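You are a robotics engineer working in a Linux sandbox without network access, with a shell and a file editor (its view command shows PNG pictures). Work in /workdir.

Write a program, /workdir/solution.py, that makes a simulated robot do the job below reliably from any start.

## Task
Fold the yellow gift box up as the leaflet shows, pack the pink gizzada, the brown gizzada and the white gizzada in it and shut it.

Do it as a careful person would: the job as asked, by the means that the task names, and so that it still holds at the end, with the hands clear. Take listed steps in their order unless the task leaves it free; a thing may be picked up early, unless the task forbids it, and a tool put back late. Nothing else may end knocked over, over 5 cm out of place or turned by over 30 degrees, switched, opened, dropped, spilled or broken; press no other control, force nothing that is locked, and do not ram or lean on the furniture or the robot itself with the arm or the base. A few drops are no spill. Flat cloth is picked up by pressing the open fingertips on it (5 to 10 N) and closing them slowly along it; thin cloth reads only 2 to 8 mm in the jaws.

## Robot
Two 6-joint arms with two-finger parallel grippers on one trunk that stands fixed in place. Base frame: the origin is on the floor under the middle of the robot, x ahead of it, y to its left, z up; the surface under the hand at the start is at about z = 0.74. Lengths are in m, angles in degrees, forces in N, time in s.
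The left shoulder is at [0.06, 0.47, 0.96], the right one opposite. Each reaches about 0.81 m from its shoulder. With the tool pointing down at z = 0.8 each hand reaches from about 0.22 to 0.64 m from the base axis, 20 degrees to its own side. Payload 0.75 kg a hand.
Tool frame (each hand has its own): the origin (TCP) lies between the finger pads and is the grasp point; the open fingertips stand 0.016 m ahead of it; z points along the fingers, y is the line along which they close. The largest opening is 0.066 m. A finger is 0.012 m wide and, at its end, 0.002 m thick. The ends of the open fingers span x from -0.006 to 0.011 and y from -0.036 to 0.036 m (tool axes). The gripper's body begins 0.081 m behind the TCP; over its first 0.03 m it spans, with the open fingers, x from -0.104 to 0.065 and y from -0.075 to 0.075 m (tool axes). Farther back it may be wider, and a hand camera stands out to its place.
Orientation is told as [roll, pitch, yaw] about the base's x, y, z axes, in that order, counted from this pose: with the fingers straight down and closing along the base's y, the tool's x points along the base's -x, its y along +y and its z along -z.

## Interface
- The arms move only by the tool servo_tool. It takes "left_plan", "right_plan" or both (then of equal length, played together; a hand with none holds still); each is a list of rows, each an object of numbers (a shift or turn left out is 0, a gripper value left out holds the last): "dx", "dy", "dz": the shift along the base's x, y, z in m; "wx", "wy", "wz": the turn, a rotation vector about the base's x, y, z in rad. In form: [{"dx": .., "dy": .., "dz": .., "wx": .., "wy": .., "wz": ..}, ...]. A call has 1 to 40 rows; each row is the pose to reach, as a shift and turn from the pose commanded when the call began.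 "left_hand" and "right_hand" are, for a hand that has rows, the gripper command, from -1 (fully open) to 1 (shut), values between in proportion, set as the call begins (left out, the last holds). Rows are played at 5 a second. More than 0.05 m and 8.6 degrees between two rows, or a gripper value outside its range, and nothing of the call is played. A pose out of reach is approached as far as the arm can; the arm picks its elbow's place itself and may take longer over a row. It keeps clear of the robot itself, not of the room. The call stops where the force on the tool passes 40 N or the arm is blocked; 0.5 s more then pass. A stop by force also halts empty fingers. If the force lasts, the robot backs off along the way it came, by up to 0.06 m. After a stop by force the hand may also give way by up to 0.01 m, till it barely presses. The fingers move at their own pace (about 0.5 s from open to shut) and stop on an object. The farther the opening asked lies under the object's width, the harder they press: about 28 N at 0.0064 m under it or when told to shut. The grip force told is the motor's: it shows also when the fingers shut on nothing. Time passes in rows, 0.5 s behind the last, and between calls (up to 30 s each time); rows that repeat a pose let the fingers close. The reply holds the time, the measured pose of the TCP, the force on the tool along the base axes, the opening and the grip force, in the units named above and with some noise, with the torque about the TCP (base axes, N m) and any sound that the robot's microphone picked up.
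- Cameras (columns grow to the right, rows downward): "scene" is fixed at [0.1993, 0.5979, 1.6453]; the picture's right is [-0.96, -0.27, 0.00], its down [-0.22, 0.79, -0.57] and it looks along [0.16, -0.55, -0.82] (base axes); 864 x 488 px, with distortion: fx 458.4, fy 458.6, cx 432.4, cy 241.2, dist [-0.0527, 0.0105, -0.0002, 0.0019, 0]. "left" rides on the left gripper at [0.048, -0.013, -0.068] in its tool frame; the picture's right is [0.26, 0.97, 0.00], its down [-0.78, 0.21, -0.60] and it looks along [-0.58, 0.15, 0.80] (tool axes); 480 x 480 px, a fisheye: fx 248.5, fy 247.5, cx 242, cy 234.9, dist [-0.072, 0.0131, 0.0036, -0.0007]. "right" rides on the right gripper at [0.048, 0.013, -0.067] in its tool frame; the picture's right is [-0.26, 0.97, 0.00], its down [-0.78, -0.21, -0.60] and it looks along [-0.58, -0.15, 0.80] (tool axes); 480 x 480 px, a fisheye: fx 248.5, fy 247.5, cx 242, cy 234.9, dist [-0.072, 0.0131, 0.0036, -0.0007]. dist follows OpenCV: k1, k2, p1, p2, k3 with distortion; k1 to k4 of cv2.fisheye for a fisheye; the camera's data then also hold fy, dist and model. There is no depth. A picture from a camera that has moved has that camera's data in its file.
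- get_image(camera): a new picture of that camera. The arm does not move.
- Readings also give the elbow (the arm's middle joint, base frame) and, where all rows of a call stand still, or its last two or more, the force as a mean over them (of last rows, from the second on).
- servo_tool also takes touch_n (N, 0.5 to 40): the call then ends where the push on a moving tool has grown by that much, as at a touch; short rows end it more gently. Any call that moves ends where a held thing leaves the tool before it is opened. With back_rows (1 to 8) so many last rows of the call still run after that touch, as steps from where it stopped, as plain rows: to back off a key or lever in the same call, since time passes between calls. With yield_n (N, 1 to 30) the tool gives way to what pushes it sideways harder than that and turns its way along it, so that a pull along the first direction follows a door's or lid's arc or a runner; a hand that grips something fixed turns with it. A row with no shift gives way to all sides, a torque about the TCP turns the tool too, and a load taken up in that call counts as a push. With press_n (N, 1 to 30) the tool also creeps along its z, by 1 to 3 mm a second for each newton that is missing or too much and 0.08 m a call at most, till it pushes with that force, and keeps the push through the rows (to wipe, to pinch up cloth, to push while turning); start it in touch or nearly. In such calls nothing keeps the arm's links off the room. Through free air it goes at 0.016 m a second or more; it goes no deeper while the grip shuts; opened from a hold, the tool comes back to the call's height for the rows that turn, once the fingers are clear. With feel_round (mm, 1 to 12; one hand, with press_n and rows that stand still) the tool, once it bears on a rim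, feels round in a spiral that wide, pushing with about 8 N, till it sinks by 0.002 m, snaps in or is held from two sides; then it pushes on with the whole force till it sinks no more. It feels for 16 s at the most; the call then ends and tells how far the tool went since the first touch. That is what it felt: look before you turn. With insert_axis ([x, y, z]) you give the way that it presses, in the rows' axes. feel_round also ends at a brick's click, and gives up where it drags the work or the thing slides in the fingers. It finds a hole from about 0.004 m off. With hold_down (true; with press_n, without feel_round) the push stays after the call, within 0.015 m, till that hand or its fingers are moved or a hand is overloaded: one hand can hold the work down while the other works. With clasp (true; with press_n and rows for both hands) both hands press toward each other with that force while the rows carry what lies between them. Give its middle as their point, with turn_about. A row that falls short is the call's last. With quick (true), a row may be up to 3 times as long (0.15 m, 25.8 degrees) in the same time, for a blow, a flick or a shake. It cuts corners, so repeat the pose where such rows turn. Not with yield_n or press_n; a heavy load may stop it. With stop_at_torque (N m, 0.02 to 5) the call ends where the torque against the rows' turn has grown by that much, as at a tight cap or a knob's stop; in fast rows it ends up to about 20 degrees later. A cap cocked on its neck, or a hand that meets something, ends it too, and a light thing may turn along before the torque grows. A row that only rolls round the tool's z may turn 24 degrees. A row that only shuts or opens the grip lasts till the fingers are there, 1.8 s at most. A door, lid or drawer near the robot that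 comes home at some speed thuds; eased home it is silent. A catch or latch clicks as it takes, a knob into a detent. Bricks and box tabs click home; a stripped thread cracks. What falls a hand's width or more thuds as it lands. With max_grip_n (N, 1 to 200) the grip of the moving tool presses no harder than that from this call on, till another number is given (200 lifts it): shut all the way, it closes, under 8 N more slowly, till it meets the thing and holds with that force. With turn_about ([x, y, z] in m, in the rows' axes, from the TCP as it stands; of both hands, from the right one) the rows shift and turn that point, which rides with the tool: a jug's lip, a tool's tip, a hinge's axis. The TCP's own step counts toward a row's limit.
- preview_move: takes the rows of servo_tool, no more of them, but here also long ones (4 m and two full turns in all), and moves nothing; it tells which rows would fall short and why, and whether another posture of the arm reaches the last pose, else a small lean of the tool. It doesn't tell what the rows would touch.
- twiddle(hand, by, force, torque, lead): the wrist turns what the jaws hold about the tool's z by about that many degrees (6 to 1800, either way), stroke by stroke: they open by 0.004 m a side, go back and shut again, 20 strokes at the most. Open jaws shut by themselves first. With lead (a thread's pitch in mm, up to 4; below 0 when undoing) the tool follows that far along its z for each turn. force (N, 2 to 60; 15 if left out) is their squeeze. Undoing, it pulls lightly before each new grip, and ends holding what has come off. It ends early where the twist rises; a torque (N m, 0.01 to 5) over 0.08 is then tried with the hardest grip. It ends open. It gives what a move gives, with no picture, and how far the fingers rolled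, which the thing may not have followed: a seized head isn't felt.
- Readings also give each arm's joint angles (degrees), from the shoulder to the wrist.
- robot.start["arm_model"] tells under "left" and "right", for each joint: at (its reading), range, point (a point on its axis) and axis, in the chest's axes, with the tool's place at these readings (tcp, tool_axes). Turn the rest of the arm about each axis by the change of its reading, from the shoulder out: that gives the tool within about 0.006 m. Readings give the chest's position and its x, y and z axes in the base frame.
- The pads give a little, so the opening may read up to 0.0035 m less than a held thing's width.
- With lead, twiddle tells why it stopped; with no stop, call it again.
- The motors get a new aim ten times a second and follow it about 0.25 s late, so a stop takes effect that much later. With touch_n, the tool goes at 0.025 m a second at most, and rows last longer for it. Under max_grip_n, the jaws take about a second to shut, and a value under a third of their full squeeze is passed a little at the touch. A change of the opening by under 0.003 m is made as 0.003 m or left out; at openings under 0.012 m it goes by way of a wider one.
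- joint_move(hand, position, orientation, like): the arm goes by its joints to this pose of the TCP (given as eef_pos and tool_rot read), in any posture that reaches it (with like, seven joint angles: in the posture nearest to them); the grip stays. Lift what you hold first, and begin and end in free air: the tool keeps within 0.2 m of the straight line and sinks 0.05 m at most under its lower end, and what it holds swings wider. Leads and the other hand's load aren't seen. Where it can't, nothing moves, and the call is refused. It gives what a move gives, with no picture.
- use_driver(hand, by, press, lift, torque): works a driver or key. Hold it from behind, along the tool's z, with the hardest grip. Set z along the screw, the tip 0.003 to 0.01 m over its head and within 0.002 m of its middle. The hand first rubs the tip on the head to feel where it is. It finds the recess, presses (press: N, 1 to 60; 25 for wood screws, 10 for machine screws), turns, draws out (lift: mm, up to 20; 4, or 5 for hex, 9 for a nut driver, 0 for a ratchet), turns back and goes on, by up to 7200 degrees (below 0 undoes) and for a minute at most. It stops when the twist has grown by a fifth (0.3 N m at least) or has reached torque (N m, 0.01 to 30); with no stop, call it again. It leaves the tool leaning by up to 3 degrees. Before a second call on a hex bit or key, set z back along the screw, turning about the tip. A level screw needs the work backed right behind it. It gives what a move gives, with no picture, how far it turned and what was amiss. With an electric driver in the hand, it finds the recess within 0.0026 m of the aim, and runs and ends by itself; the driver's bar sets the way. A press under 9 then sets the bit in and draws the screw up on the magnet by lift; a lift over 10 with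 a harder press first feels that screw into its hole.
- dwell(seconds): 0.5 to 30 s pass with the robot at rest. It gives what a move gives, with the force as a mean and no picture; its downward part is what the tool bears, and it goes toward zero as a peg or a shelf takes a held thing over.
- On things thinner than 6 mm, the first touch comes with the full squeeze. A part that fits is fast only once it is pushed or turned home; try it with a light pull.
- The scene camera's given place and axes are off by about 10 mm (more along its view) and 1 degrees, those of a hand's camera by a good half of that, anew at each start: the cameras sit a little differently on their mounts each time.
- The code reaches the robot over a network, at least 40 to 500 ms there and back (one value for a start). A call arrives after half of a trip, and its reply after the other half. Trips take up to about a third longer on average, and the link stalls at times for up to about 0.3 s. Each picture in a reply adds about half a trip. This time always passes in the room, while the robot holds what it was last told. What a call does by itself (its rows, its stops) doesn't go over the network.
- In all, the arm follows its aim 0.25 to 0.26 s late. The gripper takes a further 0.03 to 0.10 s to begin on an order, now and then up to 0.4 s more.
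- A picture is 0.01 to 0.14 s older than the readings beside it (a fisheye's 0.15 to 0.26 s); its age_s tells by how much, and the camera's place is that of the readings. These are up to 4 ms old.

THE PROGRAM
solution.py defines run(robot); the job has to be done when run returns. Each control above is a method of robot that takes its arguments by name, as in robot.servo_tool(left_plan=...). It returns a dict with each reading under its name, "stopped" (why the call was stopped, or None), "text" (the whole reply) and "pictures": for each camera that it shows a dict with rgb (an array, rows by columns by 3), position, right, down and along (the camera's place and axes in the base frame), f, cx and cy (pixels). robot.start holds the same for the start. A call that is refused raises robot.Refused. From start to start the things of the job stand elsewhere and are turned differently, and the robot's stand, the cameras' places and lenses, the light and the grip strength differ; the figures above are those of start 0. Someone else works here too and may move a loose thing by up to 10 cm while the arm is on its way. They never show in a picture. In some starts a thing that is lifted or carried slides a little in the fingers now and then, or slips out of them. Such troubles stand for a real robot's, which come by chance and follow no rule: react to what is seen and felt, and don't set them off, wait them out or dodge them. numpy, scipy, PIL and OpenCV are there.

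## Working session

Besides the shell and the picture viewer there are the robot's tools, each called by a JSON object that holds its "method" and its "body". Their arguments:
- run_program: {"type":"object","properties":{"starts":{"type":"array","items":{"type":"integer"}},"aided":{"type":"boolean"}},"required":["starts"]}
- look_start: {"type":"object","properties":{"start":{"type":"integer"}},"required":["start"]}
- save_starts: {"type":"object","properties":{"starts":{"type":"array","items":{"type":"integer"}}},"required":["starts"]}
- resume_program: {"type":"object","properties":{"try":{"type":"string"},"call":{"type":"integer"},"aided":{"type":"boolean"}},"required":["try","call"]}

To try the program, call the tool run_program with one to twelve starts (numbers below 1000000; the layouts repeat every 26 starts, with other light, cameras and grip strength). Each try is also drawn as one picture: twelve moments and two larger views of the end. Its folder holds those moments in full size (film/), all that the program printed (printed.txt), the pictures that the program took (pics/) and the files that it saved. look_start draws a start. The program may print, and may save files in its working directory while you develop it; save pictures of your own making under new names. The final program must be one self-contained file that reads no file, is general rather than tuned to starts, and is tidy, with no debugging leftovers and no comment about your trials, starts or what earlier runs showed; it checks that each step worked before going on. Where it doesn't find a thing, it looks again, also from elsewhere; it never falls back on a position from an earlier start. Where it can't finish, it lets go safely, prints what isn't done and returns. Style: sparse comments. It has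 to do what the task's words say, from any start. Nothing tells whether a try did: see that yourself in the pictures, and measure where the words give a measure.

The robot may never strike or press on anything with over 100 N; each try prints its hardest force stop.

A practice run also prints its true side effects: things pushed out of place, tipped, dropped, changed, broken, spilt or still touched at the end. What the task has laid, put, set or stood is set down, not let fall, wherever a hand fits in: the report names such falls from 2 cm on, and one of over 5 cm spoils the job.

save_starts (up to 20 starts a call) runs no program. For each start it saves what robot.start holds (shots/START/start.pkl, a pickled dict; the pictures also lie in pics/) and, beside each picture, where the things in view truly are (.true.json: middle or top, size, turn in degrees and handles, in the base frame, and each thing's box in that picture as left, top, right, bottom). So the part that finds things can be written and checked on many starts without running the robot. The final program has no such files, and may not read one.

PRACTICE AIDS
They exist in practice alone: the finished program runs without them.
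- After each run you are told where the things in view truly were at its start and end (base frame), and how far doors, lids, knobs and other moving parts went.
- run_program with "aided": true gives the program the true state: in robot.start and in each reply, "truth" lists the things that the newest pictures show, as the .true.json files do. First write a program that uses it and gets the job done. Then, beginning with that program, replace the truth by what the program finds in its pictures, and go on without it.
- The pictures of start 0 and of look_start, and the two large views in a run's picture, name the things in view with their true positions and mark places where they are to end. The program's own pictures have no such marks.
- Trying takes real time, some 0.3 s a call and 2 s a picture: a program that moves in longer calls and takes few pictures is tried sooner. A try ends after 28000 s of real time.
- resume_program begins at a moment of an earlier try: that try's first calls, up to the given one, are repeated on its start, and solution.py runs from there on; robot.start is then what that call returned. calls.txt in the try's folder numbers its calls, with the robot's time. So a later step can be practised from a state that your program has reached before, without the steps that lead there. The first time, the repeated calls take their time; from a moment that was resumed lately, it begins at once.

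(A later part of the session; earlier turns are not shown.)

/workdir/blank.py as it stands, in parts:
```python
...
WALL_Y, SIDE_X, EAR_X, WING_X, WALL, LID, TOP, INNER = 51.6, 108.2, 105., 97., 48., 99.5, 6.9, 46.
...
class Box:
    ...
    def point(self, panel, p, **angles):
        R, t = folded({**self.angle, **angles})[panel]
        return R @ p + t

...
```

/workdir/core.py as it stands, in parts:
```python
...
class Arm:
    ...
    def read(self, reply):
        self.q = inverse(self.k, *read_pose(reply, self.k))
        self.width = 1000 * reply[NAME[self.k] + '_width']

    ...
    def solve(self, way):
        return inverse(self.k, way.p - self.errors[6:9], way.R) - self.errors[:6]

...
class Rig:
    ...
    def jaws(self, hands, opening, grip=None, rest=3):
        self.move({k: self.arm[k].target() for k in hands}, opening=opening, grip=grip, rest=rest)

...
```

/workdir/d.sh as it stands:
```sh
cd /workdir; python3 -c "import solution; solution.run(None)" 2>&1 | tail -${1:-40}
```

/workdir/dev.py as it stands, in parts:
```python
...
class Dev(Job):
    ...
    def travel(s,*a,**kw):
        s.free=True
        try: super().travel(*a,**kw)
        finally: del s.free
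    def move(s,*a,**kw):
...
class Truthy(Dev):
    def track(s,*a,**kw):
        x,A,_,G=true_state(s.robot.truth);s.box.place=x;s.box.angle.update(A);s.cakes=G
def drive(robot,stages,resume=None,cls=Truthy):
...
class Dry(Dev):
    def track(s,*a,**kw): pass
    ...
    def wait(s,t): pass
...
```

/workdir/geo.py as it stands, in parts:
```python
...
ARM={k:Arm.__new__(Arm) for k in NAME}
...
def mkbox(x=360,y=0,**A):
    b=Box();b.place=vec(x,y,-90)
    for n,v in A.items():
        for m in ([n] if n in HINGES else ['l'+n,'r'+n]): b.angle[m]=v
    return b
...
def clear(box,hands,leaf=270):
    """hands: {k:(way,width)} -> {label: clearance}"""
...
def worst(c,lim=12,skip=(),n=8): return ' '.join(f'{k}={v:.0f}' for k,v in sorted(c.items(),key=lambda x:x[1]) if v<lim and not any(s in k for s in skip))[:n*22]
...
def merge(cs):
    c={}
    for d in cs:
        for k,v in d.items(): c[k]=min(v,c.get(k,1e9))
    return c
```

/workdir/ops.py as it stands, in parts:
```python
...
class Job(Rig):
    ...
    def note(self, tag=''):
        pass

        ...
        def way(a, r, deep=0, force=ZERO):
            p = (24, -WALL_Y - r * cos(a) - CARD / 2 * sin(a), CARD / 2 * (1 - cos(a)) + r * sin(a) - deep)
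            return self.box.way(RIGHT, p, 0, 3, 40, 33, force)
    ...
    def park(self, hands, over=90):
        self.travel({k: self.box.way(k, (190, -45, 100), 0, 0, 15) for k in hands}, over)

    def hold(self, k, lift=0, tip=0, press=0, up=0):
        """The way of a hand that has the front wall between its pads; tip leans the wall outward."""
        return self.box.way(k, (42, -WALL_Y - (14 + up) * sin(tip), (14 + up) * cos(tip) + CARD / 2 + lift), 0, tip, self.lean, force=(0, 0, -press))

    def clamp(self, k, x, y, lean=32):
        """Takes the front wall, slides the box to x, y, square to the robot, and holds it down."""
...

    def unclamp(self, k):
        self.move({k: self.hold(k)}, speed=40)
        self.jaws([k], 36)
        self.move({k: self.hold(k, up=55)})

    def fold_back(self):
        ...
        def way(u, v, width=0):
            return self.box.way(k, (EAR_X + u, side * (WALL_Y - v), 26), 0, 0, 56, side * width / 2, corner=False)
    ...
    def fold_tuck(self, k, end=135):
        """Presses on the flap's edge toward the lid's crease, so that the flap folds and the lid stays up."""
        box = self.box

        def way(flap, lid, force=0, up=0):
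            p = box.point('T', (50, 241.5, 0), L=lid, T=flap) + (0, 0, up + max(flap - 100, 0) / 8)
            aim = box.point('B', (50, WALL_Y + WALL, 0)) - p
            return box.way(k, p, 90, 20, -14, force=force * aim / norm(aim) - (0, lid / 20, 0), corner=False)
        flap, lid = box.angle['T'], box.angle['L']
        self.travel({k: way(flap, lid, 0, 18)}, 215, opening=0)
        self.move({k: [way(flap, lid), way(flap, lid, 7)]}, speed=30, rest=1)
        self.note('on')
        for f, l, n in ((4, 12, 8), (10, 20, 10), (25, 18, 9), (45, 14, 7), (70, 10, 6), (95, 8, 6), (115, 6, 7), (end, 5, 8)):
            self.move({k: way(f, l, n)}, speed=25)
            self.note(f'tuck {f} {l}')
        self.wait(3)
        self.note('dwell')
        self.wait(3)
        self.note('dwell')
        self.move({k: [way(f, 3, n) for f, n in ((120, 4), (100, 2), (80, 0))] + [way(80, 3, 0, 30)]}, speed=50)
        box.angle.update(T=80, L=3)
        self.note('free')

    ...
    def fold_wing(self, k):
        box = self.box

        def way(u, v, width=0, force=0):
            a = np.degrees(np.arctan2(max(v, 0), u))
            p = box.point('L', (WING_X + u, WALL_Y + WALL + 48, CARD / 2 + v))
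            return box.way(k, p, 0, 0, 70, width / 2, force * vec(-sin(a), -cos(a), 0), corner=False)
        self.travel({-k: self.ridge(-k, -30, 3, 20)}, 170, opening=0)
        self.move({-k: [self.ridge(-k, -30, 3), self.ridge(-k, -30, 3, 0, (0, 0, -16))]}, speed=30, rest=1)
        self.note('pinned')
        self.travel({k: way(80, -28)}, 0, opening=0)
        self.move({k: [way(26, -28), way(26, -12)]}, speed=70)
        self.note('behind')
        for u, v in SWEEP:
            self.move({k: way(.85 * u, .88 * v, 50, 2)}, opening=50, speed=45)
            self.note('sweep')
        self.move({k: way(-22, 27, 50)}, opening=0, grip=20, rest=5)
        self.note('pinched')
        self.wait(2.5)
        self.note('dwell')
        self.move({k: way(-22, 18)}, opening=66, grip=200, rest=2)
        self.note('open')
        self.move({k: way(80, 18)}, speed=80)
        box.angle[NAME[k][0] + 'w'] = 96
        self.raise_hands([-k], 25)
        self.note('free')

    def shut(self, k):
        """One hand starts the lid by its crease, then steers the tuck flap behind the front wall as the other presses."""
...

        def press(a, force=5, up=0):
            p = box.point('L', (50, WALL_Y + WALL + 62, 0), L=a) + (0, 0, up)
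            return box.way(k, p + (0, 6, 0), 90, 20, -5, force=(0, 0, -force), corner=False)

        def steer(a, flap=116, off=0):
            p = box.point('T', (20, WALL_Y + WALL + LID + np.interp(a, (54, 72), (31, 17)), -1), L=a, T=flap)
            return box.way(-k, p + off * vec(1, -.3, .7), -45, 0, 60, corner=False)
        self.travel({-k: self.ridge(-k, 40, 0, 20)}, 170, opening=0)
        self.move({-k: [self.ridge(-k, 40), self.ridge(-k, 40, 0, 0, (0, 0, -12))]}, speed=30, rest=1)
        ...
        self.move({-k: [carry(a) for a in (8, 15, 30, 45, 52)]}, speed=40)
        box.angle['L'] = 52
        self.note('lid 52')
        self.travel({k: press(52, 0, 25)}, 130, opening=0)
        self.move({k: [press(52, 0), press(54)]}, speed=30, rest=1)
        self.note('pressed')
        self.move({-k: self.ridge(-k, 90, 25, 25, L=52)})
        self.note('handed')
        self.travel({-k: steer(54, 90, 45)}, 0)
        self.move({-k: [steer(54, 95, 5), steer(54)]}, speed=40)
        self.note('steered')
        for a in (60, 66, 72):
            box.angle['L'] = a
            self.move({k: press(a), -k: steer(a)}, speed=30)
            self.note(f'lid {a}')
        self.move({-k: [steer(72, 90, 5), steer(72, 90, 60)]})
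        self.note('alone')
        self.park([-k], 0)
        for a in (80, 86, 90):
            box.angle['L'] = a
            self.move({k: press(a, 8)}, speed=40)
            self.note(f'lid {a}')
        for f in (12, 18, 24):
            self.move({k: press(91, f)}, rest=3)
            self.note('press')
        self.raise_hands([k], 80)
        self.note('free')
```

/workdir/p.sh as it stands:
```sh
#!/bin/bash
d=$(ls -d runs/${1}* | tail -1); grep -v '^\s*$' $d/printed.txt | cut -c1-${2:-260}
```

{"method": "resume_program", "body": {"try": "runs/047_start22", "call": 175, "aided": true}}

```text
start 22: the program ran to its end; ended at 388 s after 14 calls; force stops 0; side effects: none; picture: runs/052_start22/film.png
truly, at the start (base frame, m): yellow gift box middle [0.337, -0.035, 0.741], turned -88.0 degrees; pink gizzada middle [0.285, 0.345, 0.749], turned -114.0 degrees; yellow gift box inside top [0.341, -0.035, 0.743], turned -88.0 degrees; brown gizzada middle [0.434, 0.212, 0.749], turned -131.0 degrees; white gizzada middle [0.42, -0.29, 0.749], turned 139.0 degrees; yellow gift box right outer wall middle [0.341, -0.167, 0.741], turned to -0.0 degrees (shut 90.0, open 0.0); yellow gift box right front ear middle [0.267, -0.165, 0.741], turned to -0.0 degrees (shut 90.0, open 0.0); yellow gift box right wall top middle [0.342, -0.195, 0.741], turned to 0.0 degrees (shut 90.0, open 0.0); yellow gift box left inner wall middle [0.33, 0.151, 0.741], turned to 0.0 degrees (shut 90.0, open 0.0); yellow gift box right inner wall middle [0.343, -0.221, 0.741], turned to 0.0 degrees (shut 90.0, open 0.0); yellow gift box left wall top middle [0.331, 0.125, 0.741], turned to 0.0 degrees (shut 90.0, open 0.0); yellow gift box right back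 ear middle [0.415, -0.159, 0.741], turned to 0.0 degrees (shut 90.0, open 0.0); yellow gift box front wall middle [0.261, -0.038, 0.741], turned to 0.0 degrees (shut 90.0, open 0.0); yellow gift box left back ear middle [0.406, 0.095, 0.741], turned to 0.0 degrees (shut 90.0, open 0.0); yellow gift box left outer wall middle [0.332, 0.098, 0.741], turned to -0.0 degrees (shut 90.0, open 0.0); yellow gift box back wall middle [0.412, -0.032, 0.741], turned to -0.0 degrees (shut 90.0, open 0.0)
truly, at the end (base frame, m): yellow gift box middle [0.45, 0.013, 0.741], turned -73.0 degrees; pink gizzada middle [0.285, 0.345, 0.749], turned -114.0 degrees; yellow gift box inside top [0.454, 0.014, 0.743], turned -73.0 degrees; brown gizzada middle [0.452, 0.222, 0.749], turned -113.0 degrees; white gizzada middle [0.42, -0.29, 0.749], turned 139.0 degrees; yellow gift box tuck flap middle [0.431, 0.007, 0.887], turned to 1.4 degrees (shut 90.0, open 0.0); yellow gift box left lid wing middle [0.437, 0.128, 0.831], turned to -1.3 degrees (shut 90.0, open 0.0); yellow gift box left wall top middle [0.42, 0.114, 0.789], turned to 92.6 degrees (shut 90.0, open 0.0); yellow gift box left front ear middle [0.392, 0.105, 0.764], turned to 89.4 degrees (shut 90.0, open 0.0); yellow gift box left outer wall middle [0.419, 0.117, 0.766], turned to 89.4 degrees (shut 90.0, open 0.0); yellow gift box left inner wall middle [0.421, 0.11, 0.766], turned to 86.5 degrees (shut 90.0, open 0.0); yellow gift box lid middle [0.471, 0.019, 0.83], turned to 34.3 degrees (shut 90.0, open 0.0); yellow gift box right lid wing middle [0.503, -0.09, 0.832], turned to -2.4 degrees (shut 90.0, open 0.0); yellow gift box front wall middle [0.401, -0.002, 0.765], turned to 90.2 degrees (shut 90.0, open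 0.0); yellow gift box right wall top middle [0.48, -0.088, 0.79], turned to 88.8 degrees (shut 90.0, open 0.0); yellow gift box right inner wall middle [0.479, -0.084, 0.766], turned to 90.4 degrees (shut 90.0, open 0.0)
truly, parts that move: yellow gift box right outer wall turns from 90 (shut) to 0 (open) degrees: -0 at the start, -0 to 89.5 on the way, 89.4 at the end; yellow gift box right front ear turns from 90 (shut) to 0 (open) degrees: -0 at the start, -0 to -0 on the way, -0 at the end; yellow gift box right wall top turns from 90 (shut) to 0 (open) degrees: 0 at the start, 0 to 88.8 on the way, 88.8 at the end; yellow gift box left inner wall turns from 90 (shut) to 0 (open) degrees: 0 at the start, 0 to 98.9 on the way, 86.5 at the end; yellow gift box right inner wall turns from 90 (shut) to 0 (open) degrees: 0 at the start, 0 to 96.3 on the way, 90.4 at the end; yellow gift box left wall top turns from 90 (shut) to 0 (open) degrees: 0 at the start, 0 to 92.7 on the way, 92.6 at the end; yellow gift box right back ear turns from 90 (shut) to 0 (open) degrees: 0 at the start, 0 to 0 on the way, 0 at the end; yellow gift box front wall turns from 90 (shut) to 0 (open) degrees: 0 at the start, 0 to 90.2 on the way, 90.2 at the end
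```

```bash
cd /workdir && ./p.sh 052 | grep -v "~"
```

```text
177 on | l [-185  -47   99] e[-5 -1 -2] w36 g0 | r [ 49  57 192] e[-1  2  1] w0 g24 | box d[-0.6  0.3] 0.1 B=90 F=91 lfe=89 li=99 lo=90 lt=80 ri=96 ro=89 rt=83 rw=2
178 tuck 4 12 | r [ 49  25 189] e[-1  2  0] w0 g24 | box d[-0.4  0.2] 0.1 B=91 L=9 T=2
179 tuck 10 20 | r [ 49   1 182] e[-1  1  1] w0 g24 | box d[-0.4  0.1] 0.1 L=19 T=4
180 tuck 25 18 | r [ 49  -3 180] e[-1  2  4] w0 g24 | box d[-0.4  0.2] 0.1 L=20
181 tuck 45 14 | r [ 49  -7 166] e[-1 -1 -4] w0 g24 | box d[-0.7 22.7] 0.4 L=33
182 tuck 70 10 | r [ 52  -4 152] e[ 2  1 -5] w0 g24 | box d[ 0.  39.1] 3.7 L=41 li=96 lt=83 lw=-4 rw=-3
183 tuck 95 8 | r [ 54   2 134] e[ 4  4 -6] w0 g24 | box d[-2.7 56.6] 8.2 L=51 li=92 lt=87 lw=-7 ri=93 rt=86 rw=-9
184 tuck 115 6 | r [ 55  10 121] e[ 5  4 -9] w0 g24 | box d[-6.5 69.6] 12.2 L=57 lt=90 ri=92 rt=87 rw=-12
185 tuck 135 5 | r [ 57  21 111] e[  7   5 -11] w0 g24 | box d[-10.9  80. ] 16.7 L=62 lt=92 lw=-9 ri=91 rt=89 rw=-14
186 dwell | box d[-11.5  81. ] 17.1 
187 dwell | box d[-11.7  81.4] 16.9 
188 free | r [ 51   5 182] e[ 1 -1 -4] w0 g24 | box d[-17.5  82.1] 16.0 L=34 T=1 li=86 lw=-1 rw=-2
189  | box d[0. 0.] 0.0 B=91 F=90 L=34 T=1 lfe=89 li=86 lo=89 lt=93 lw=-1 ri=90 ro=89 rt=89 rw=-2
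== done j.fold_tuck(RIGHT),j.wait(3),j.track(),j.note() call 189 t 388.0
```

```bash
cd /workdir && python3 - <<'E'
s=open('ops.py').read()
s=s.replace("((4, 12, 8), (10, 20, 10), (25, 18, 9), (45, 14, 7), (70, 10, 6), (95, 8, 6), (115, 6, 7), (end, 5, 8))","((4, 10, 10), (15, 10, 14), (30, 8, 14), (45, 6, 10), (70, 4, 8), (95, 3, 8), (115, 3, 8), (end, 3, 9))")
open('ops.py','w').write(s)
E
cat > solution.py <<'E'
import sys; sys.path.insert(0,'/workdir')
from dev import *
def run(robot): drive(robot,['j.clamp(LEFT,375,-5),j.track()','j.fold_tuck(RIGHT),j.wait(3),j.track(),j.note()'],resume=('047_start22',175))
E
./d.sh 20
```

```text
== dry j.clamp(LEFT,375,-5),j.track() 179
   ~ 180 L.f+/F=-2 L.f-/F=-1
== dry j.fold_tuck(RIGHT),j.wait(3),j.track(),j.note() 190
```

{"method": "resume_program", "body": {"try": "runs/047_start22", "call": 175, "aided": true}}

```text
start 22: the program ran to its end; ended at 394 s after 18 calls; force stops 0; side effects: gift box front is still touched; picture: runs/053_start22/film.png
truly, at the start (base frame, m): yellow gift box middle [0.337, -0.035, 0.741], turned -88.0 degrees; pink gizzada middle [0.285, 0.345, 0.749], turned -114.0 degrees; yellow gift box inside top [0.341, -0.035, 0.743], turned -88.0 degrees; brown gizzada middle [0.434, 0.212, 0.749], turned -131.0 degrees; white gizzada middle [0.42, -0.29, 0.749], turned 139.0 degrees; yellow gift box right outer wall middle [0.341, -0.167, 0.741], turned to -0.0 degrees (shut 90.0, open 0.0); yellow gift box right front ear middle [0.267, -0.165, 0.741], turned to -0.0 degrees (shut 90.0, open 0.0); yellow gift box right wall top middle [0.342, -0.195, 0.741], turned to 0.0 degrees (shut 90.0, open 0.0); yellow gift box left inner wall middle [0.33, 0.151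, 0.741], turned to 0.0 degrees (shut 90.0, open 0.0); yellow gift box right inner wall middle [0.343, -0.221, 0.741], turned to 0.0 degrees (shut 90.0, open 0.0); yellow gift box left wall top middle [0.331, 0.125, 0.741], turned to 0.0 degrees (shut 90.0, open 0.0); yellow gift box right back ear middle [0.415, -0.159, 0.741], turned to 0.0 degrees (shut 90.0, open 0.0); yellow gift box front wall middle [0.261, -0.038, 0.741], turned to 0.0 degrees (shut 90.0, open 0.0); yellow gift box left back ear middle [0.406, 0.095, 0.741], turned to 0.0 degrees (shut 90.0, open 0.0); yellow gift box left outer wall middle [0.332, 0.098, 0.741], turned to -0.0 degrees (shut 90.0, open 0.0); yellow gift box back wall middle [0.412, -0.032, 0.741], turned to -0.0 degrees (shut 90.0, open 0.0)
truly, at the end (base frame, m): yellow gift box middle [0.371, -0.007, 0.742], turned -90.0 degrees; pink gizzada middle [0.285, 0.345, 0.749], turned -114.0 degrees; yellow gift box inside top [0.375, -0.007, 0.743], turned -90.0 degrees; brown gizzada middle [0.452, 0.222, 0.749], turned -113.0 degrees; white gizzada middle [0.42, -0.29, 0.749], turned 139.0 degrees; yellow gift box front wall middle [0.32, -0.006, 0.765], turned to 90.2 degrees (shut 90.0, open 0.0); yellow gift box left front ear middle [0.342, 0.099, 0.764], turned to 89.4 degrees (shut 90.0, open 0.0); yellow gift box left inner wall middle [0.372, 0.095, 0.767], turned to 98.9 degrees (shut 90.0, open 0.0); yellow gift box tuck flap middle [0.405, -0.007, 0.891], turned to 85.2 degrees (shut 90.0, open 0.0); yellow gift box left outer wall middle [0.372, 0.102, 0.766], turned to 89.5 degrees (shut 90.0, open 0.0); yellow gift box left wall top middle [0.372, 0.099, 0.79], turned to 80.1 degrees (shut 90.0, open 0.0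); yellow gift box back wall middle [0.423, -0.007, 0.766], turned to 89.4 degrees (shut 90.0, open 0.0); yellow gift box lid middle [0.425, -0.007, 0.839], turned to -0.9 degrees (shut 90.0, open 0.0); yellow gift box right lid wing middle [0.423, -0.121, 0.841], turned to 2.3 degrees (shut 90.0, open 0.0); yellow gift box left lid wing middle [0.425, 0.107, 0.841], turned to 1.0 degrees (shut 90.0, open 0.0); yellow gift box right inner wall middle [0.371, -0.108, 0.767], turned to 96.3 degrees (shut 90.0, open 0.0)
truly, parts that move: yellow gift box right outer wall turns from 90 (shut) to 0 (open) degrees: -0 at the start, -0 to 89.5 on the way, 89.4 at the end; yellow gift box right front ear turns from 90 (shut) to 0 (open) degrees: -0 at the start, -0 to -0 on the way, -0 at the end; yellow gift box right wall top turns from 90 (shut) to 0 (open) degrees: 0 at the start, 0 to 82.8 on the way, 82.8 at the end; yellow gift box left inner wall turns from 90 (shut) to 0 (open) degrees: 0 at the start, 0 to 98.9 on the way, 98.9 at the end; yellow gift box right inner wall turns from 90 (shut) to 0 (open) degrees: 0 at the start, 0 to 96.3 on the way, 96.3 at the end; yellow gift box left wall top turns from 90 (shut) to 0 (open) degrees: 0 at the start, 0 to 80.1 on the way, 80.1 at the end; yellow gift box right back ear turns from 90 (shut) to 0 (open) degrees: 0 at the start, 0 to 0 on the way, 0 at the end; yellow gift box front wall turns from 90 (shut) to 0 (open) degrees: 0 at the start, 0 to 90.2 on the way, 90.2 at the end
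```

```bash
cd /workdir && ./p.sh 053 | grep -v "~"
```

```text
178 clamped | l [-38 -51  17] e[-1  1 -2] w2 g32 | r [188 -19  98] e[ 1  2 -3] w44 g0 | box d[0.2 1.3] -0.2 B=90 F=90 lfe=89 li=99 lo=90 lt=80 ri=96 ro=89 rt=83 rw=2
179 placed | l [-37 -56  16] e[ 0 -5 -3] w2 g33 | box d[ 1.5 -4.3] -0.3 
== done j.clamp(LEFT,375,-5),j.track() call 179 t 364.4
181 on | r [ 50  57 192] e[0 2 0] w0 g26 | box d[-0.   0.2] 0.1 
182 tuck 4 10 | r [ 50  28 189] e[0 1 0] w0 g26 | box d[0.  0.2] 0.1 B=91 L=8 T=2
183 tuck 15 10 | r [ 50  21 188] e[0 1 1] w0 g26 | box d[0.  0.2] 0.1 L=11
184 tuck 30 8 | r [ 50  17 187] e[0 3 4] w0 g25 | box d[-0.   0.1] 0.1 T=4
185 tuck 45 6 | r [ 50  17 187] e[ 0  6 10] w0 g25 | box d[0.  0.1] 0.1 
186 tuck 70 4 | r [ 50  23 188] e[ 0 18 25] w0 g26 | box d[-0.   0.2] 0.1 B=89 T=8
187 tuck 95 3 | r [ 50   6 138] e[ 0  1 -7] w0 g26 | box d[-0.1  0.3] 0.2 L=4 T=104
188 tuck 115 3 | r [ 50   9 130] e[ 0  0 -2] w0 g26 | box d[-0.1  0.3] 0.2 T=118
189 tuck 135 3 | r [ 51  20 116] e[ 1  2 -7] w0 g26 | box d[-0.   0.4] 0.2 L=2 T=143
190 dwell | box d[-0.   0.5] 0.2 
191 dwell | box d[0.  0.6] 0.1 
192 free | r [ 50   5 182] e[ 0 -1 -4] w0 g26 | box d[-0.   0.7] -0.0 L=-1 T=85
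193  | box d[0. 0.] 0.0 B=89 F=90 L=-1 T=85 lfe=89 li=99 lo=90 lt=80 lw=1 ri=96 ro=89 rt=83 rw=2
== done j.fold_tuck(RIGHT),j.wait(3),j.track(),j.note() call 193 t 394.0
```

```bash
cd /workdir && python3 - <<'E'
s=open('ops.py').read()
s=s.replace("""            p = box.point('L', (50, WALL_Y + WALL + 62, 0), L=a) + (0, 0, up)
            return box.way(k, p + (0, 6, 0), 90, 20, -5, force=(0, 0, -force), corner=False)
""","""            p = box.point('L', (5, WALL_Y + WALL + 50, 0), L=a) + (0, 0, up)
            return box.way(k, p, 30, 0, 40, force=(0, -ahead, -force))
""").replace("def press(a, force=5, up=0):","def press(a, force=4, up=0, ahead=0):")
s=s.replace("""        def steer(a, flap=116, off=0):
            p = box.point('T', (20, WALL_Y + WALL + LID + np.interp(a, (54, 72), (31, 17)), -1), L=a, T=flap)
            return box.way(-k, p + off * vec(1, -.3, .7), -45, 0, 60, corner=False)
""","""        def steer(a, flap=112, off=0, force=0):
            p = box.point('T', (0, WALL_Y + WALL + LID + np.interp(a, (54, 72), (31, 17)), -1), L=a, T=flap)
            return box.way(-k, p + off * vec(1, -.3, .7), -45, 0, 60, force=(0, force, 0), corner=False)
""")
s=s.replace("""        self.travel({-k: steer(54, 90, 45)}, 0)
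        self.move({-k: [steer(54, 95, 5), steer(54)]}, speed=40)
""","""        self.travel({-k: steer(54, 75, 45)}, 0)
        self.move({-k: steer(54, 75, 5)}, speed=60)
        self.note('before')
        self.move({-k: steer(54, force=4), k: press(54, 5, 0, 3)}, speed=20)
""").replace("self.move({k: press(a), -k: steer(a)}, speed=30)","self.move({k: press(a, 5, 0, 3), -k: steer(a, force=4)}, speed=30)")
s=s.replace("""        for f in (12, 18, 24):
            self.move({k: press(91, f)}, rest=3)
            self.note('press')
""","""        self.move({k: press(91, 16)}, rest=3)
        self.wait(6)
        self.note('press')
""")
s=s.replace("self.wait(2.5)","self.wait(1.8)")
open('ops.py','w').write(s)
E
cat > solution.py <<'E'
import sys; sys.path.insert(0,'/workdir')
from dev import *
def run(robot): drive(robot,['j.unclamp(LEFT),j.park([LEFT]),j.track()','j.fold_wing(LEFT),j.park([RIGHT],175),j.track()','j.park([LEFT],0),j.fold_wing(RIGHT),j.track()','j.park([RIGHT],0),j.shut(RIGHT),j.park([RIGHT]),j.wait(5),j.note(),j.wait(25),j.note()'],resume=('053_start22',193))
E
./d.sh 20
```

```text
   ~ 196 L.rail/T=-2
== dry j.unclamp(LEFT),j.park([LEFT]),j.track() 197
   ~ 200 R.f+/T=-2 R.f-/T=-1 R.f+/L=-1 R.f-/L=0
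== dry j.fold_wing(LEFT),j.park([RIGHT],175),j.track() 211
   ~ 215 L.f-/T=-1 L.f+/T=-1 L.f-/L=-1 L.f+/L=0
== dry j.park([LEFT],0),j.fold_wing(RIGHT),j.track() 225
   ~ 230 L.f-/L=-1 L.f-/T=-0 L.f+/T=-0 L.f+/L=0
   ~ 231 L.rail/R.d405=5
   ~ 233 R.f+/L=-2 R.f-/L=-1 L.rail/stand=8
   ~ 239 L.rail/stand=5 L.body/stand=6
   ~ 240 L.rail/stand=-1 R.f+/L=-0 R.f-/L=-0
== dry j.park([RIGHT],0),j.shut(RIGHT),j.park([RIGHT]),j.wait(5),j.note(),j.wait(25),j.note() 246
```

{"method": "resume_program", "body": {"try": "runs/053_start22", "call": 193, "aided": true}}

```text
start 22: the program ran to its end; ended at 407 s after 6 calls; force stops 0; side effects: none; picture: runs/054_start22/film.png
truly, at the start (base frame, m): yellow gift box middle [0.337, -0.035, 0.741], turned -88.0 degrees; pink gizzada middle [0.285, 0.345, 0.749], turned -114.0 degrees; yellow gift box inside top [0.341, -0.035, 0.743], turned -88.0 degrees; brown gizzada middle [0.434, 0.212, 0.749], turned -131.0 degrees; white gizzada middle [0.42, -0.29, 0.749], turned 139.0 degrees; yellow gift box right outer wall middle [0.341, -0.167, 0.741], turned to -0.0 degrees (shut 90.0, open 0.0); yellow gift box right front ear middle [0.267, -0.165, 0.741], turned to -0.0 degrees (shut 90.0, open 0.0); yellow gift box right wall top middle [0.342, -0.195, 0.741], turned to 0.0 degrees (shut 90.0, open 0.0); yellow gift box left inner wall middle [0.33, 0.151, 0.741], turned to 0.0 degrees (shut 90.0, open 0.0); yellow gift box right inner wall middle [0.343, -0.221, 0.741], turned to 0.0 degrees (shut 90.0, open 0.0); yellow gift box left wall top middle [0.331, 0.125, 0.741], turned to 0.0 degrees (shut 90.0, open 0.0); yellow gift box right back ear middle [0.415, -0.159, 0.741], turned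 to 0.0 degrees (shut 90.0, open 0.0); yellow gift box front wall middle [0.261, -0.038, 0.741], turned to 0.0 degrees (shut 90.0, open 0.0); yellow gift box left back ear middle [0.406, 0.095, 0.741], turned to 0.0 degrees (shut 90.0, open 0.0); yellow gift box left outer wall middle [0.332, 0.098, 0.741], turned to -0.0 degrees (shut 90.0, open 0.0); yellow gift box back wall middle [0.412, -0.032, 0.741], turned to -0.0 degrees (shut 90.0, open 0.0)
truly, at the end (base frame, m): yellow gift box middle [0.396, 0.212, 0.752], turned -88.0 degrees; pink gizzada middle [0.285, 0.345, 0.749], turned -114.0 degrees; yellow gift box inside top [0.4, 0.212, 0.754], turned -88.0 degrees; brown gizzada middle [0.454, 0.222, 0.749], turned -111.0 degrees; white gizzada middle [0.42, -0.29, 0.749], turned 139.0 degrees; yellow gift box right lid wing middle [0.428, 0.099, 0.859], turned to 2.3 degrees (shut 90.0, open 0.0); yellow gift box front wall middle [0.341, 0.21, 0.765], turned to 90.2 degrees (shut 90.0, open 0.0); yellow gift box tuck flap middle [0.393, 0.212, 0.903], turned to 85.2 degrees (shut 90.0, open 0.0); yellow gift box right wall top middle [0.39, 0.107, 0.799], turned to 82.8 degrees (shut 90.0, open 0.0); yellow gift box lid middle [0.425, 0.213, 0.858], turned to 0.6 degrees (shut 90.0, open 0.0); yellow gift box right inner wall middle [0.395, 0.111, 0.777], turned to 96.3 degrees (shut 90.0, open 0.0); yellow gift box right outer wall middle [0.395, 0.104, 0.776], turned to 89.4 degrees (shut 90.0, open 0.0); yellow gift box back wall middle [0.441, 0.214, 0.786], turned to 90.8 degrees (shut 90.0, open 0.0); yellow gift box left wall top middle [0.382, 0.317, 0.799], turned to 80.1 degrees (shut 90.0, open 0.0); yellow gift box left front ear middle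 [0.359, 0.316, 0.768], turned to 89.4 degrees (shut 90.0, open 0.0); yellow gift box left inner wall middle [0.387, 0.313, 0.777], turned to 98.9 degrees (shut 90.0, open 0.0)
truly, parts that move: yellow gift box right outer wall turns from 90 (shut) to 0 (open) degrees: -0 at the start, -0 to 89.5 on the way, 89.4 at the end; yellow gift box right front ear turns from 90 (shut) to 0 (open) degrees: -0 at the start, -0 to -0 on the way, -0 at the end; yellow gift box right wall top turns from 90 (shut) to 0 (open) degrees: 0 at the start, 0 to 82.8 on the way, 82.8 at the end; yellow gift box left inner wall turns from 90 (shut) to 0 (open) degrees: 0 at the start, 0 to 98.9 on the way, 98.9 at the end; yellow gift box right inner wall turns from 90 (shut) to 0 (open) degrees: 0 at the start, 0 to 96.3 on the way, 96.3 at the end; yellow gift box left wall top turns from 90 (shut) to 0 (open) degrees: 0 at the start, 0 to 80.1 on the way, 80.1 at the end; yellow gift box right back ear turns from 90 (shut) to 0 (open) degrees: 0 at the start, 0 to 0 on the way, 0 at the end; yellow gift box front wall turns from 90 (shut) to 0 (open) degrees: 0 at the start, 0 to 90.2 on the way, 90.2 at the end
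```

```bash
cd /workdir && ./p.sh 054 | grep -v "~"
```

```text
== done j.unclamp(LEFT),j.park([LEFT]),j.track() call 197 t 399.6
  !! None ['right hand out of reach, approached as far as the arm can: row 20 (row 20: the arm would meet the other arm; short by 0.008 m and 1.0 degrees)']
    q right [  61.   68.   11.    2.   84. -125.]
    q right [  61.   68.   11.    2.   84. -125.]
-30, 3), self.ridge(-k, -30, 3, 0, (0, 0, -16))]}, speed=30, rest=1)
  File "/workdir/dev.py", line 82, in move
    try: super().move(*a,**kw)
  File "/workdir/core.py", line 228, in move
    self.play({k: x[i:i + 40] for k, x in rows.items()}, dict(options))
  File "/workdir/dev.py", line 72, in play
    s.send(rows,options)
  File "/workdir/dev.py", line 73, in send
    def send(s,rows,options): Job.play(s,rows,options)
  File "/workdir/core.py", line 248, in play
    raise (Slipped if 'left the tool' in why else Trouble)(f'a move was cut short ({why})')
core.Trouble: a move was cut short (out of reach)
199 exc | l [-29 -53  93] e[0 0 0] w36 g0 | r [ 46  -8 140] e[0 0 0] w0 g26 | box d[-46.5  21.9] -1.7 tilt 12 B=91 F=90 T=85 lfe=89 li=99 lo=89 lt=80 ri=96 ro=89 rt=83 rw=2
```

```bash
cd /workdir && python3 - <<'E'
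s=open('ops.py').read()
s=s.replace("""    def unclamp(self, k):
        self.move({k: self.hold(k)}, speed=40)
        self.jaws([k], 36)
        self.move({k: self.hold(k, up=55)})
""","""    def unclamp(self, k, ahead=0):
        self.move({k: self.hold(k)}, speed=40)
        self.jaws([k], 36)
        ways = (self.hold(k, tip=6 * ahead, up=up) for up in (8, 48))
        self.move({k: [w._replace(p=w.p - (out * ahead, 0, 0)) for w, out in zip(ways, (8, 12))]})
""")
open('ops.py','w').write(s)
E
sed -i "s/j.unclamp(LEFT),/j.unclamp(LEFT,1),/" solution.py
./d.sh 20
```

```text
== dry j.unclamp(LEFT,1),j.park([LEFT]),j.track() 197
   ~ 200 R.f+/T=-2 R.f-/T=-1 R.f+/L=-1 R.f-/L=0
== dry j.fold_wing(LEFT),j.park([RIGHT],175),j.track() 211
   ~ 215 L.f-/T=-1 L.f+/T=-1 L.f-/L=-1 L.f+/L=0
== dry j.park([LEFT],0),j.fold_wing(RIGHT),j.track() 225
   ~ 230 L.f-/L=-1 L.f-/T=-0 L.f+/T=-0 L.f+/L=0
   ~ 231 L.rail/R.d405=5
   ~ 233 R.f+/L=-2 R.f-/L=-1 L.rail/stand=8
   ~ 239 L.rail/stand=5 L.body/stand=6
   ~ 240 L.rail/stand=-1 R.f+/L=-0 R.f-/L=-0
== dry j.park([RIGHT],0),j.shut(RIGHT),j.park([RIGHT]),j.wait(5),j.note(),j.wait(25),j.note() 246
```

{"method": "resume_program", "body": {"try": "runs/053_start22", "call": 193, "aided": true}}

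```text
start 22: the program ran to its end; ended at 533 s after 58 calls; force stops 0; side effects: none; picture: runs/055_start22/film.png
truly, at the start (base frame, m): yellow gift box middle [0.337, -0.035, 0.741], turned -88.0 degrees; pink gizzada middle [0.285, 0.345, 0.749], turned -114.0 degrees; yellow gift box inside top [0.341, -0.035, 0.743], turned -88.0 degrees; brown gizzada middle [0.434, 0.212, 0.749], turned -131.0 degrees; white gizzada middle [0.42, -0.29, 0.749], turned 139.0 degrees; yellow gift box right outer wall middle [0.341, -0.167, 0.741], turned to -0.0 degrees (shut 90.0, open 0.0); yellow gift box right front ear middle [0.267, -0.165, 0.741], turned to -0.0 degrees (shut 90.0, open 0.0); yellow gift box right wall top middle [0.342, -0.195, 0.741], turned to 0.0 degrees (shut 90.0, open 0.0); yellow gift box left inner wall middle [0.33, 0.151, 0.741], turned to 0.0 degrees (shut 90.0, open 0.0); yellow gift box right inner wall middle [0.343, -0.221, 0.741], turned to 0.0 degrees (shut 90.0, open 0.0); yellow gift box left wall top middle [0.331, 0.125, 0.741], turned to 0.0 degrees (shut 90.0, open 0.0); yellow gift box right back ear middle [0.415, -0.159, 0.741], turned to 0.0 degrees (shut 90.0, open 0.0); yellow gift box front wall middle [0.261, -0.038, 0.741], turned to 0.0 degrees (shut 90.0, open 0.0); yellow gift box left back ear middle [0.406, 0.095, 0.741], turned to 0.0 degrees (shut 90.0, open 0.0); yellow gift box left outer wall middle [0.332, 0.098, 0.741], turned to -0.0 degrees (shut 90.0, open 0.0); yellow gift box back wall middle [0.412, -0.032, 0.741], turned to -0.0 degrees (shut 90.0, open 0.0)
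truly, at the end (base frame, m): yellow gift box middle [0.363, -0.01, 0.741], turned -92.0 degrees; pink gizzada middle [0.285, 0.345, 0.749], turned -114.0 degrees; brown gizzada middle [0.452, 0.222, 0.749], turned -113.0 degrees; white gizzada middle [0.42, -0.29, 0.749], turned 139.0 degrees; yellow gift box right lid wing middle [0.36, -0.105, 0.807], turned to 95.9 degrees (shut 90.0, open 0.0); yellow gift box right wall top middle [0.36, -0.115, 0.79], turned to 82.8 degrees (shut 90.0, open 0.0); yellow gift box left wall top middle [0.366, 0.095, 0.79], turned to 80.1 degrees (shut 90.0, open 0.0); yellow gift box right outer wall middle [0.36, -0.118, 0.766], turned to 89.5 degrees (shut 90.0, open 0.0); yellow gift box left front ear middle [0.337, 0.096, 0.764], turned to 89.5 degrees (shut 90.0, open 0.0); yellow gift box left outer wall middle [0.366, 0.099, 0.766], turned to 89.5 degrees (shut 90.0, open 0.0); yellow gift box right inner wall middle [0.361, -0.111, 0.767], turned to 96.2 degrees (shut 90.0, open 0.0); yellow gift box left inner wall middle [0.366, 0.092, 0.767], turned to 98.9 degrees (shut 90.0, open 0.0); yellow gift box tuck flap middle [0.317, -0.009, 0.839], turned to 68.5 degrees (shut 90.0, open 0.0); yellow gift box lid middle [0.374, -0.01, 0.82], turned to 51.8 degrees (shut 90.0, open 0.0); yellow gift box front wall middle [0.312, -0.008, 0.765], turned to 90.7 degrees (shut 90.0, open 0.0); yellow gift box back wall middle [0.414, -0.011, 0.766], turned to 91.1 degrees (shut 90.0, open 0.0)
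truly, parts that move: yellow gift box right outer wall turns from 90 (shut) to 0 (open) degrees: -0 at the start, -0 to 89.5 on the way, 89.5 at the end; yellow gift box right front ear turns from 90 (shut) to 0 (open) degrees: -0 at the start, -0 to -0 on the way, -0 at the end; yellow gift box right wall top turns from 90 (shut) to 0 (open) degrees: 0 at the start, 0 to 82.8 on the way, 82.8 at the end; yellow gift box left inner wall turns from 90 (shut) to 0 (open) degrees: 0 at the start, 0 to 98.9 on the way, 98.9 at the end; yellow gift box right inner wall turns from 90 (shut) to 0 (open) degrees: 0 at the start, 0 to 96.3 on the way, 96.2 at the end; yellow gift box left wall top turns from 90 (shut) to 0 (open) degrees: 0 at the start, 0 to 80.1 on the way, 80.1 at the end; yellow gift box right back ear turns from 90 (shut) to 0 (open) degrees: 0 at the start, 0 to 0 on the way, 0 at the end; yellow gift box front wall turns from 90 (shut) to 0 (open) degrees: 0 at the start, 0 to 91.6 on the way, 90.7 at the end
```

```bash
cd /workdir && ./p.sh 055 | grep -v "~"
```

```text
== done j.unclamp(LEFT,1),j.park([LEFT]),j.track() call 197 t 399.6
199 pinned | l [-187  -46   98] e[-3 -1 -3] w36 g0 | r [-30  54 150] e[0 2 0] w0 g25 | box d[-0.  -0.1] -0.0 tilt 1 B=89 F=90 T=98 lfe=89 li=99 lo=90 lt=80 ri=96 ro=89 rt=83 rw=2
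201 behind | l [-124   65   93] e[-1  0 -4] w0 g26 | box d[ 0.  -0.1] 0.0 tilt 1 
202 sweep | l [-123   67   95] e[-2  0 -2] w49 g0 | box d[ 0.1 -0. ] 0.1 L=-2 lw=33
203 sweep | l [-119   60   95] e[-5  3 -3] w49 g0 | box d[ 0.1 -0.1] 0.2 lw=51
204 sweep | l [-105   51   95] e[-3 -1 -3] w50 g0 | box d[ 0.1 -0.1] 0.2 lw=81
205 sweep | l [-91  52  97] e[-2  1 -2] w50 g0 | box d[ 0.1 -0.1] 0.1 lw=109
206 sweep | l [-82  57  97] e[-3  2 -1] w50 g0 | box d[ 0.3 -0.2] 0.1 tilt 1 lw=131
207 pinched | l [-77  51  93] e[-2  0 -5] w5 g18 | box d[ 0.3 -0.2] 0.4 lw=172
208 dwell | box d[ 0.3 -0.2] 0.4 
209 open | l [-77  34  95] e[-2 -2 -3] w66 g0 | box d[ 0.3 -0.3] 0.4 lw=97
211 free | l [-180   34   95] e[-3 -2 -3] w66 g0 | r [-27  54 172] e[ 3  2 -3] w0 g26 | box d[1.8 0.6] 0.1 T=85
== done j.fold_wing(LEFT),j.park([RIGHT],175),j.track() call 212 t 426.7
215 pinned | l [ 30  50 151] e[ 0 -1  1] w0 g24 | r [182 -47  97] e[ 0 -1 -5] w0 g25 | box d[0.8 0.2] 0.1 T=99
217 behind | r [123  63  94] e[ 0 -1 -4] w0 g26 | box d[0.9 0.2] 0.1 
218 sweep | r [123  65  95] e[ 1 -1 -3] w49 g0 | box d[0.9 0.3] 0.1 rw=38
219 sweep | r [116  57  95] e[ 2  2 -3] w49 g0 | box d[0.7 0.3] 0.1 rw=58
220 sweep | r [103  50  96] e[ 1  0 -2] w50 g0 | box d[0.7 0.3] 0.1 rw=88
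221 sweep | r [88 50 94] e[-1  0 -4] w50 g1 | box d[0.7 0.2] 0.1 rw=115
222 sweep | r [79 56 94] e[ 1  2 -4] w50 g0 | box d[0.7 0.3] 0.1 rw=135
223 pinched | r [75 51 93] e[ 0  1 -5] w6 g18 | box d[ 0.5 -0.1] -0.2 rw=172
224 dwell | box d[ 0.6 -0.1] -0.2 
225 open | r [74 35 94] e[-1  1 -3] w66 g0 | box d[ 0.6 -0.1] -0.2 rw=96
227 free | l [ 29  47 172] e[-1 -3 -3] w0 g25 | r [176  34  95] e[-1  0 -3] w66 g0 | box d[ 0.1 -0. ] -0.1 T=85
== done j.park([LEFT],0),j.fold_wing(RIGHT),j.track() call 227 t 454.7
230 on | l [-40  54 152] e[0 1 1] w0 g24 | r [183 -44  98] e[-1  1 -4] w66 g0 | box d[0.1 0.1] -0.1 tilt 1 T=98
231 lid 52 | l [-40 -30 114] e[ 0 -2  2] w0 g25 | box d[ 0.1 -0. ] -0.1 B=92 L=50 T=85
233 pressed | r [ 1 12 82] e[ 0  3 -2] w0 g26 | box d[0.  0.1] -0.1 L=54
234 handed | l [-91 -54 132] e[-1 -1 -5] w0 g25 | box d[-0. -0.] -0.4 L=55
236 before | l [ -8 -57  91] e[-3  0 -2] w0 g24 | box d[-0. -0.] -0.4 L=57
237 steered | l [  2 -46  79] e[ 2 -7  1] w0 g25 | box d[2.2 2.4] -0.3 L=64 T=98
238 lid 60 | l [  3 -46  76] e[ 3 -4  4] w0 g24 | r [ 3 10 74] e[ 2  4 -5] w0 g26 | box d[2.  3.5] -0.3 
239 lid 66 | l [  4 -47  73] e[ 4 -3  5] w0 g24 | r [ 3 10 74] e[2 6 0] w0 g25 | box d[2.  3.5] -0.3 
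240 lid 72 | l [  4 -48  68] e[ 4 -3  5] w0 g25 | r [ 3 10 74] e[2 8 4] w0 g26 | box d[2.  3.5] -0.3 
241 alone | l [-61 -70 103] e[-1 -1 -3] w0 g24 | box d[2.  3.7] -0.4 T=97
243 lid 80 | l [-185  -46   99] e[-1 -1 -3] w0 g24 | r [ 3 10 74] e[ 2 10 11] w0 g26 | box d[1.8 3.5] -0.3 F=88 T=94
244 lid 86 | r [ 3 11 74] e[ 2 12 16] w0 g25 | box d[1.8 3.5] -0.3 B=90 L=67 T=91
245 lid 90 | r [ 2  5 58] e[1 6 4] w0 g26 | box d[1.2 2.8] -0.6 B=92 F=91 L=84 T=60
247 press | r [ 2  5 57] e[1 6 4] w0 g26 | box d[1.2 2.7] -0.6 L=86 T=49
248 free | r [  0  -1 130] e[-1  0 -4] w0 g26 | box d[ 1.  -7.9] -1.0 L=52 T=68
250  | r [183 -43 101] e[-1  2 -1] w0 g26 | box d[ 1.1 -7.9] -1.0 B=91 F=91 L=52 T=68 lfe=90 li=99 lo=90 lt=80 lw=96 ri=96 ro=90 rt=83 rw=96
251  | box d[ 1.1 -7.9] -1.0 B=91 F=91 L=52 T=68 lfe=90 li=99 lo=90 lt=80 lw=96 ri=96 ro=90 rt=83 rw=96
== done j.park([RIGHT],0),j.shut(RIGHT),j.park([RIGHT]),j.wait(5),j.note(),j.wait(25),j.note() call 251 t 532.8
```

```bash
cd /workdir && cat > /tmp/t1.py <<'E'
import sys; sys.path.insert(0,'/workdir')
from geo import *
for xc in (375,395):
  for sx,facing,tilt,lean in ((0,-45,0,60),(0,-50,0,70),(0,-45,10,70),(0,-55,10,65),(0,-60,0,65),(0,-65,10,60),(0,-75,0,60),(20,-55,10,65)):
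    cs=[]
    for L,T,r in((48,112,33),(62,110,33),(70,106,24)):
        box=mkbox(xc,0,F=90,B=90,L=L,T=T,fe=90,be=90,o=90,t=90,i=90,w=98)
        p=box.point('T',(sx,199.1+r,-3))
        h={RIGHT:(box.way(RIGHT,box.point('L',(5,99.6+60,-3)),30,0,40),0),LEFT:(box.way(LEFT,p,facing,tilt,lean,corner=False),0)}
        cs.append(clear(box,h))
    print(xc,sx,facing,tilt,lean,ARM[LEFT].solve(h[LEFT][0]).round(),worst(merge(cs),20,skip=('R.f+/L','R.f-/L','R.f+/T','R.f-/T'),n=8))
E
python3 /tmp/t1.py
```

```text
375 0 -45 0 60 [  68.   35.  116. -143.   35.  160.] L.f+/T=-0 L.f-/T=1 L.f-/F=4 L.f+/F=4 L.f+/L=4 L.f-/L=11 L.body/stand=14 L.rail/stand=19
375 0 -50 0 70 [  72.   40.  117. -140.   51.  164.] L.body/stand=-25 L.f+/T=0 L.f-/T=1 L.f+/F=3 L.f-/F=3 L.f+/L=9 L.rail/stand=13 L.f-/L=13
375 0 -45 10 70 [  71.   40.  117. -143.   51.  155.] L.body/stand=-33 L.f+/T=1 L.f-/T=1 L.f-/F=3 L.f+/F=3 L.f+/L=9 L.rail/stand=13 L.f-/L=15
375 0 -55 10 65 [  75.   40.  111. -119.   47.  141.] L.body/stand=-13 L.f+/T=0 L.f-/T=1 L.f-/F=3 L.f+/F=4 L.f+/L=10 L.rail/stand=11 L.f-/L=14
375 0 -60 0 65 [  75.   39.  111. -118.   47.  151.] L.body/stand=-7 L.f+/T=0 L.f-/T=1 L.f+/F=3 L.f-/F=3 L.f+/L=10 L.f-/L=12 L.rail/stand=13
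375 0 -65 10 60 [ 77.  40. 103. -96.  48. 126.] L.body/stand=-10 L.f+/T=0 L.f-/T=1 L.f-/F=3 L.f+/F=4 L.f+/L=10 L.f-/L=12 L.rail/stand=15
375 0 -75 0 60 [ 78.  42. 100. -89.  51. 134.] L.body/stand=-10 L.f+/T=0 L.f-/T=0 L.f-/F=4 L.f+/F=4 L.f+/L=11 L.f-/L=12
375 20 -55 10 65 [  74.   38.  116. -122.   48.  144.] L.body/stand=-13 L.f+/T=1 L.f-/T=1 L.f-/F=3 L.f+/F=4 L.f+/L=10 L.rail/stand=11 L.f-/L=14
395 0 -45 0 60 [  65.   35.  115. -146.   33.  161.] L.f+/T=-0 L.f-/T=1 L.f-/F=4 L.f+/F=4 L.f+/L=4 L.f-/L=11 L.body/stand=14
395 0 -50 0 70 [  69.   41.  115. -143.   49.  165.] L.body/stand=-25 L.f+/T=0 L.f-/T=1 L.f+/F=3 L.f-/F=3 L.f+/L=9 L.f-/L=13
395 0 -45 10 70 [  68.   41.  115. -146.   49.  155.] L.body/stand=-25 L.f+/T=1 L.f-/T=1 L.f-/F=3 L.f+/F=3 L.f+/L=9 L.f-/L=15
395 0 -55 10 65 [  72.   40.  110. -122.   46.  141.] L.body/stand=-13 L.f+/T=0 L.f-/T=1 L.f-/F=3 L.f+/F=4 L.f+/L=10 L.f-/L=14
395 0 -60 0 65 [  72.   40.  109. -121.   45.  151.] L.body/stand=-5 L.f+/T=0 L.f-/T=1 L.f+/F=3 L.f-/F=3 L.f+/L=10 L.f-/L=12
395 0 -65 10 60 [ 75.  41. 102. -97.  46. 125.] L.f+/T=0 L.f-/T=1 L.f-/F=3 L.f+/F=4 L.body/stand=7 L.f+/L=10 L.f-/L=12
395 0 -75 0 60 [ 76.  42.  99. -91.  49. 133.] L.f+/T=0 L.f-/T=0 L.f-/F=4 L.f+/F=4 L.body/stand=10 L.f+/L=11 L.f-/L=12
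395 20 -55 10 65 [  71.   38.  114. -125.   47.  144.] L.body/stand=-13 L.f+/T=1 L.f-/T=1 L.f-/F=3 L.f+/F=4 L.f+/L=10 L.f-/L=14
```

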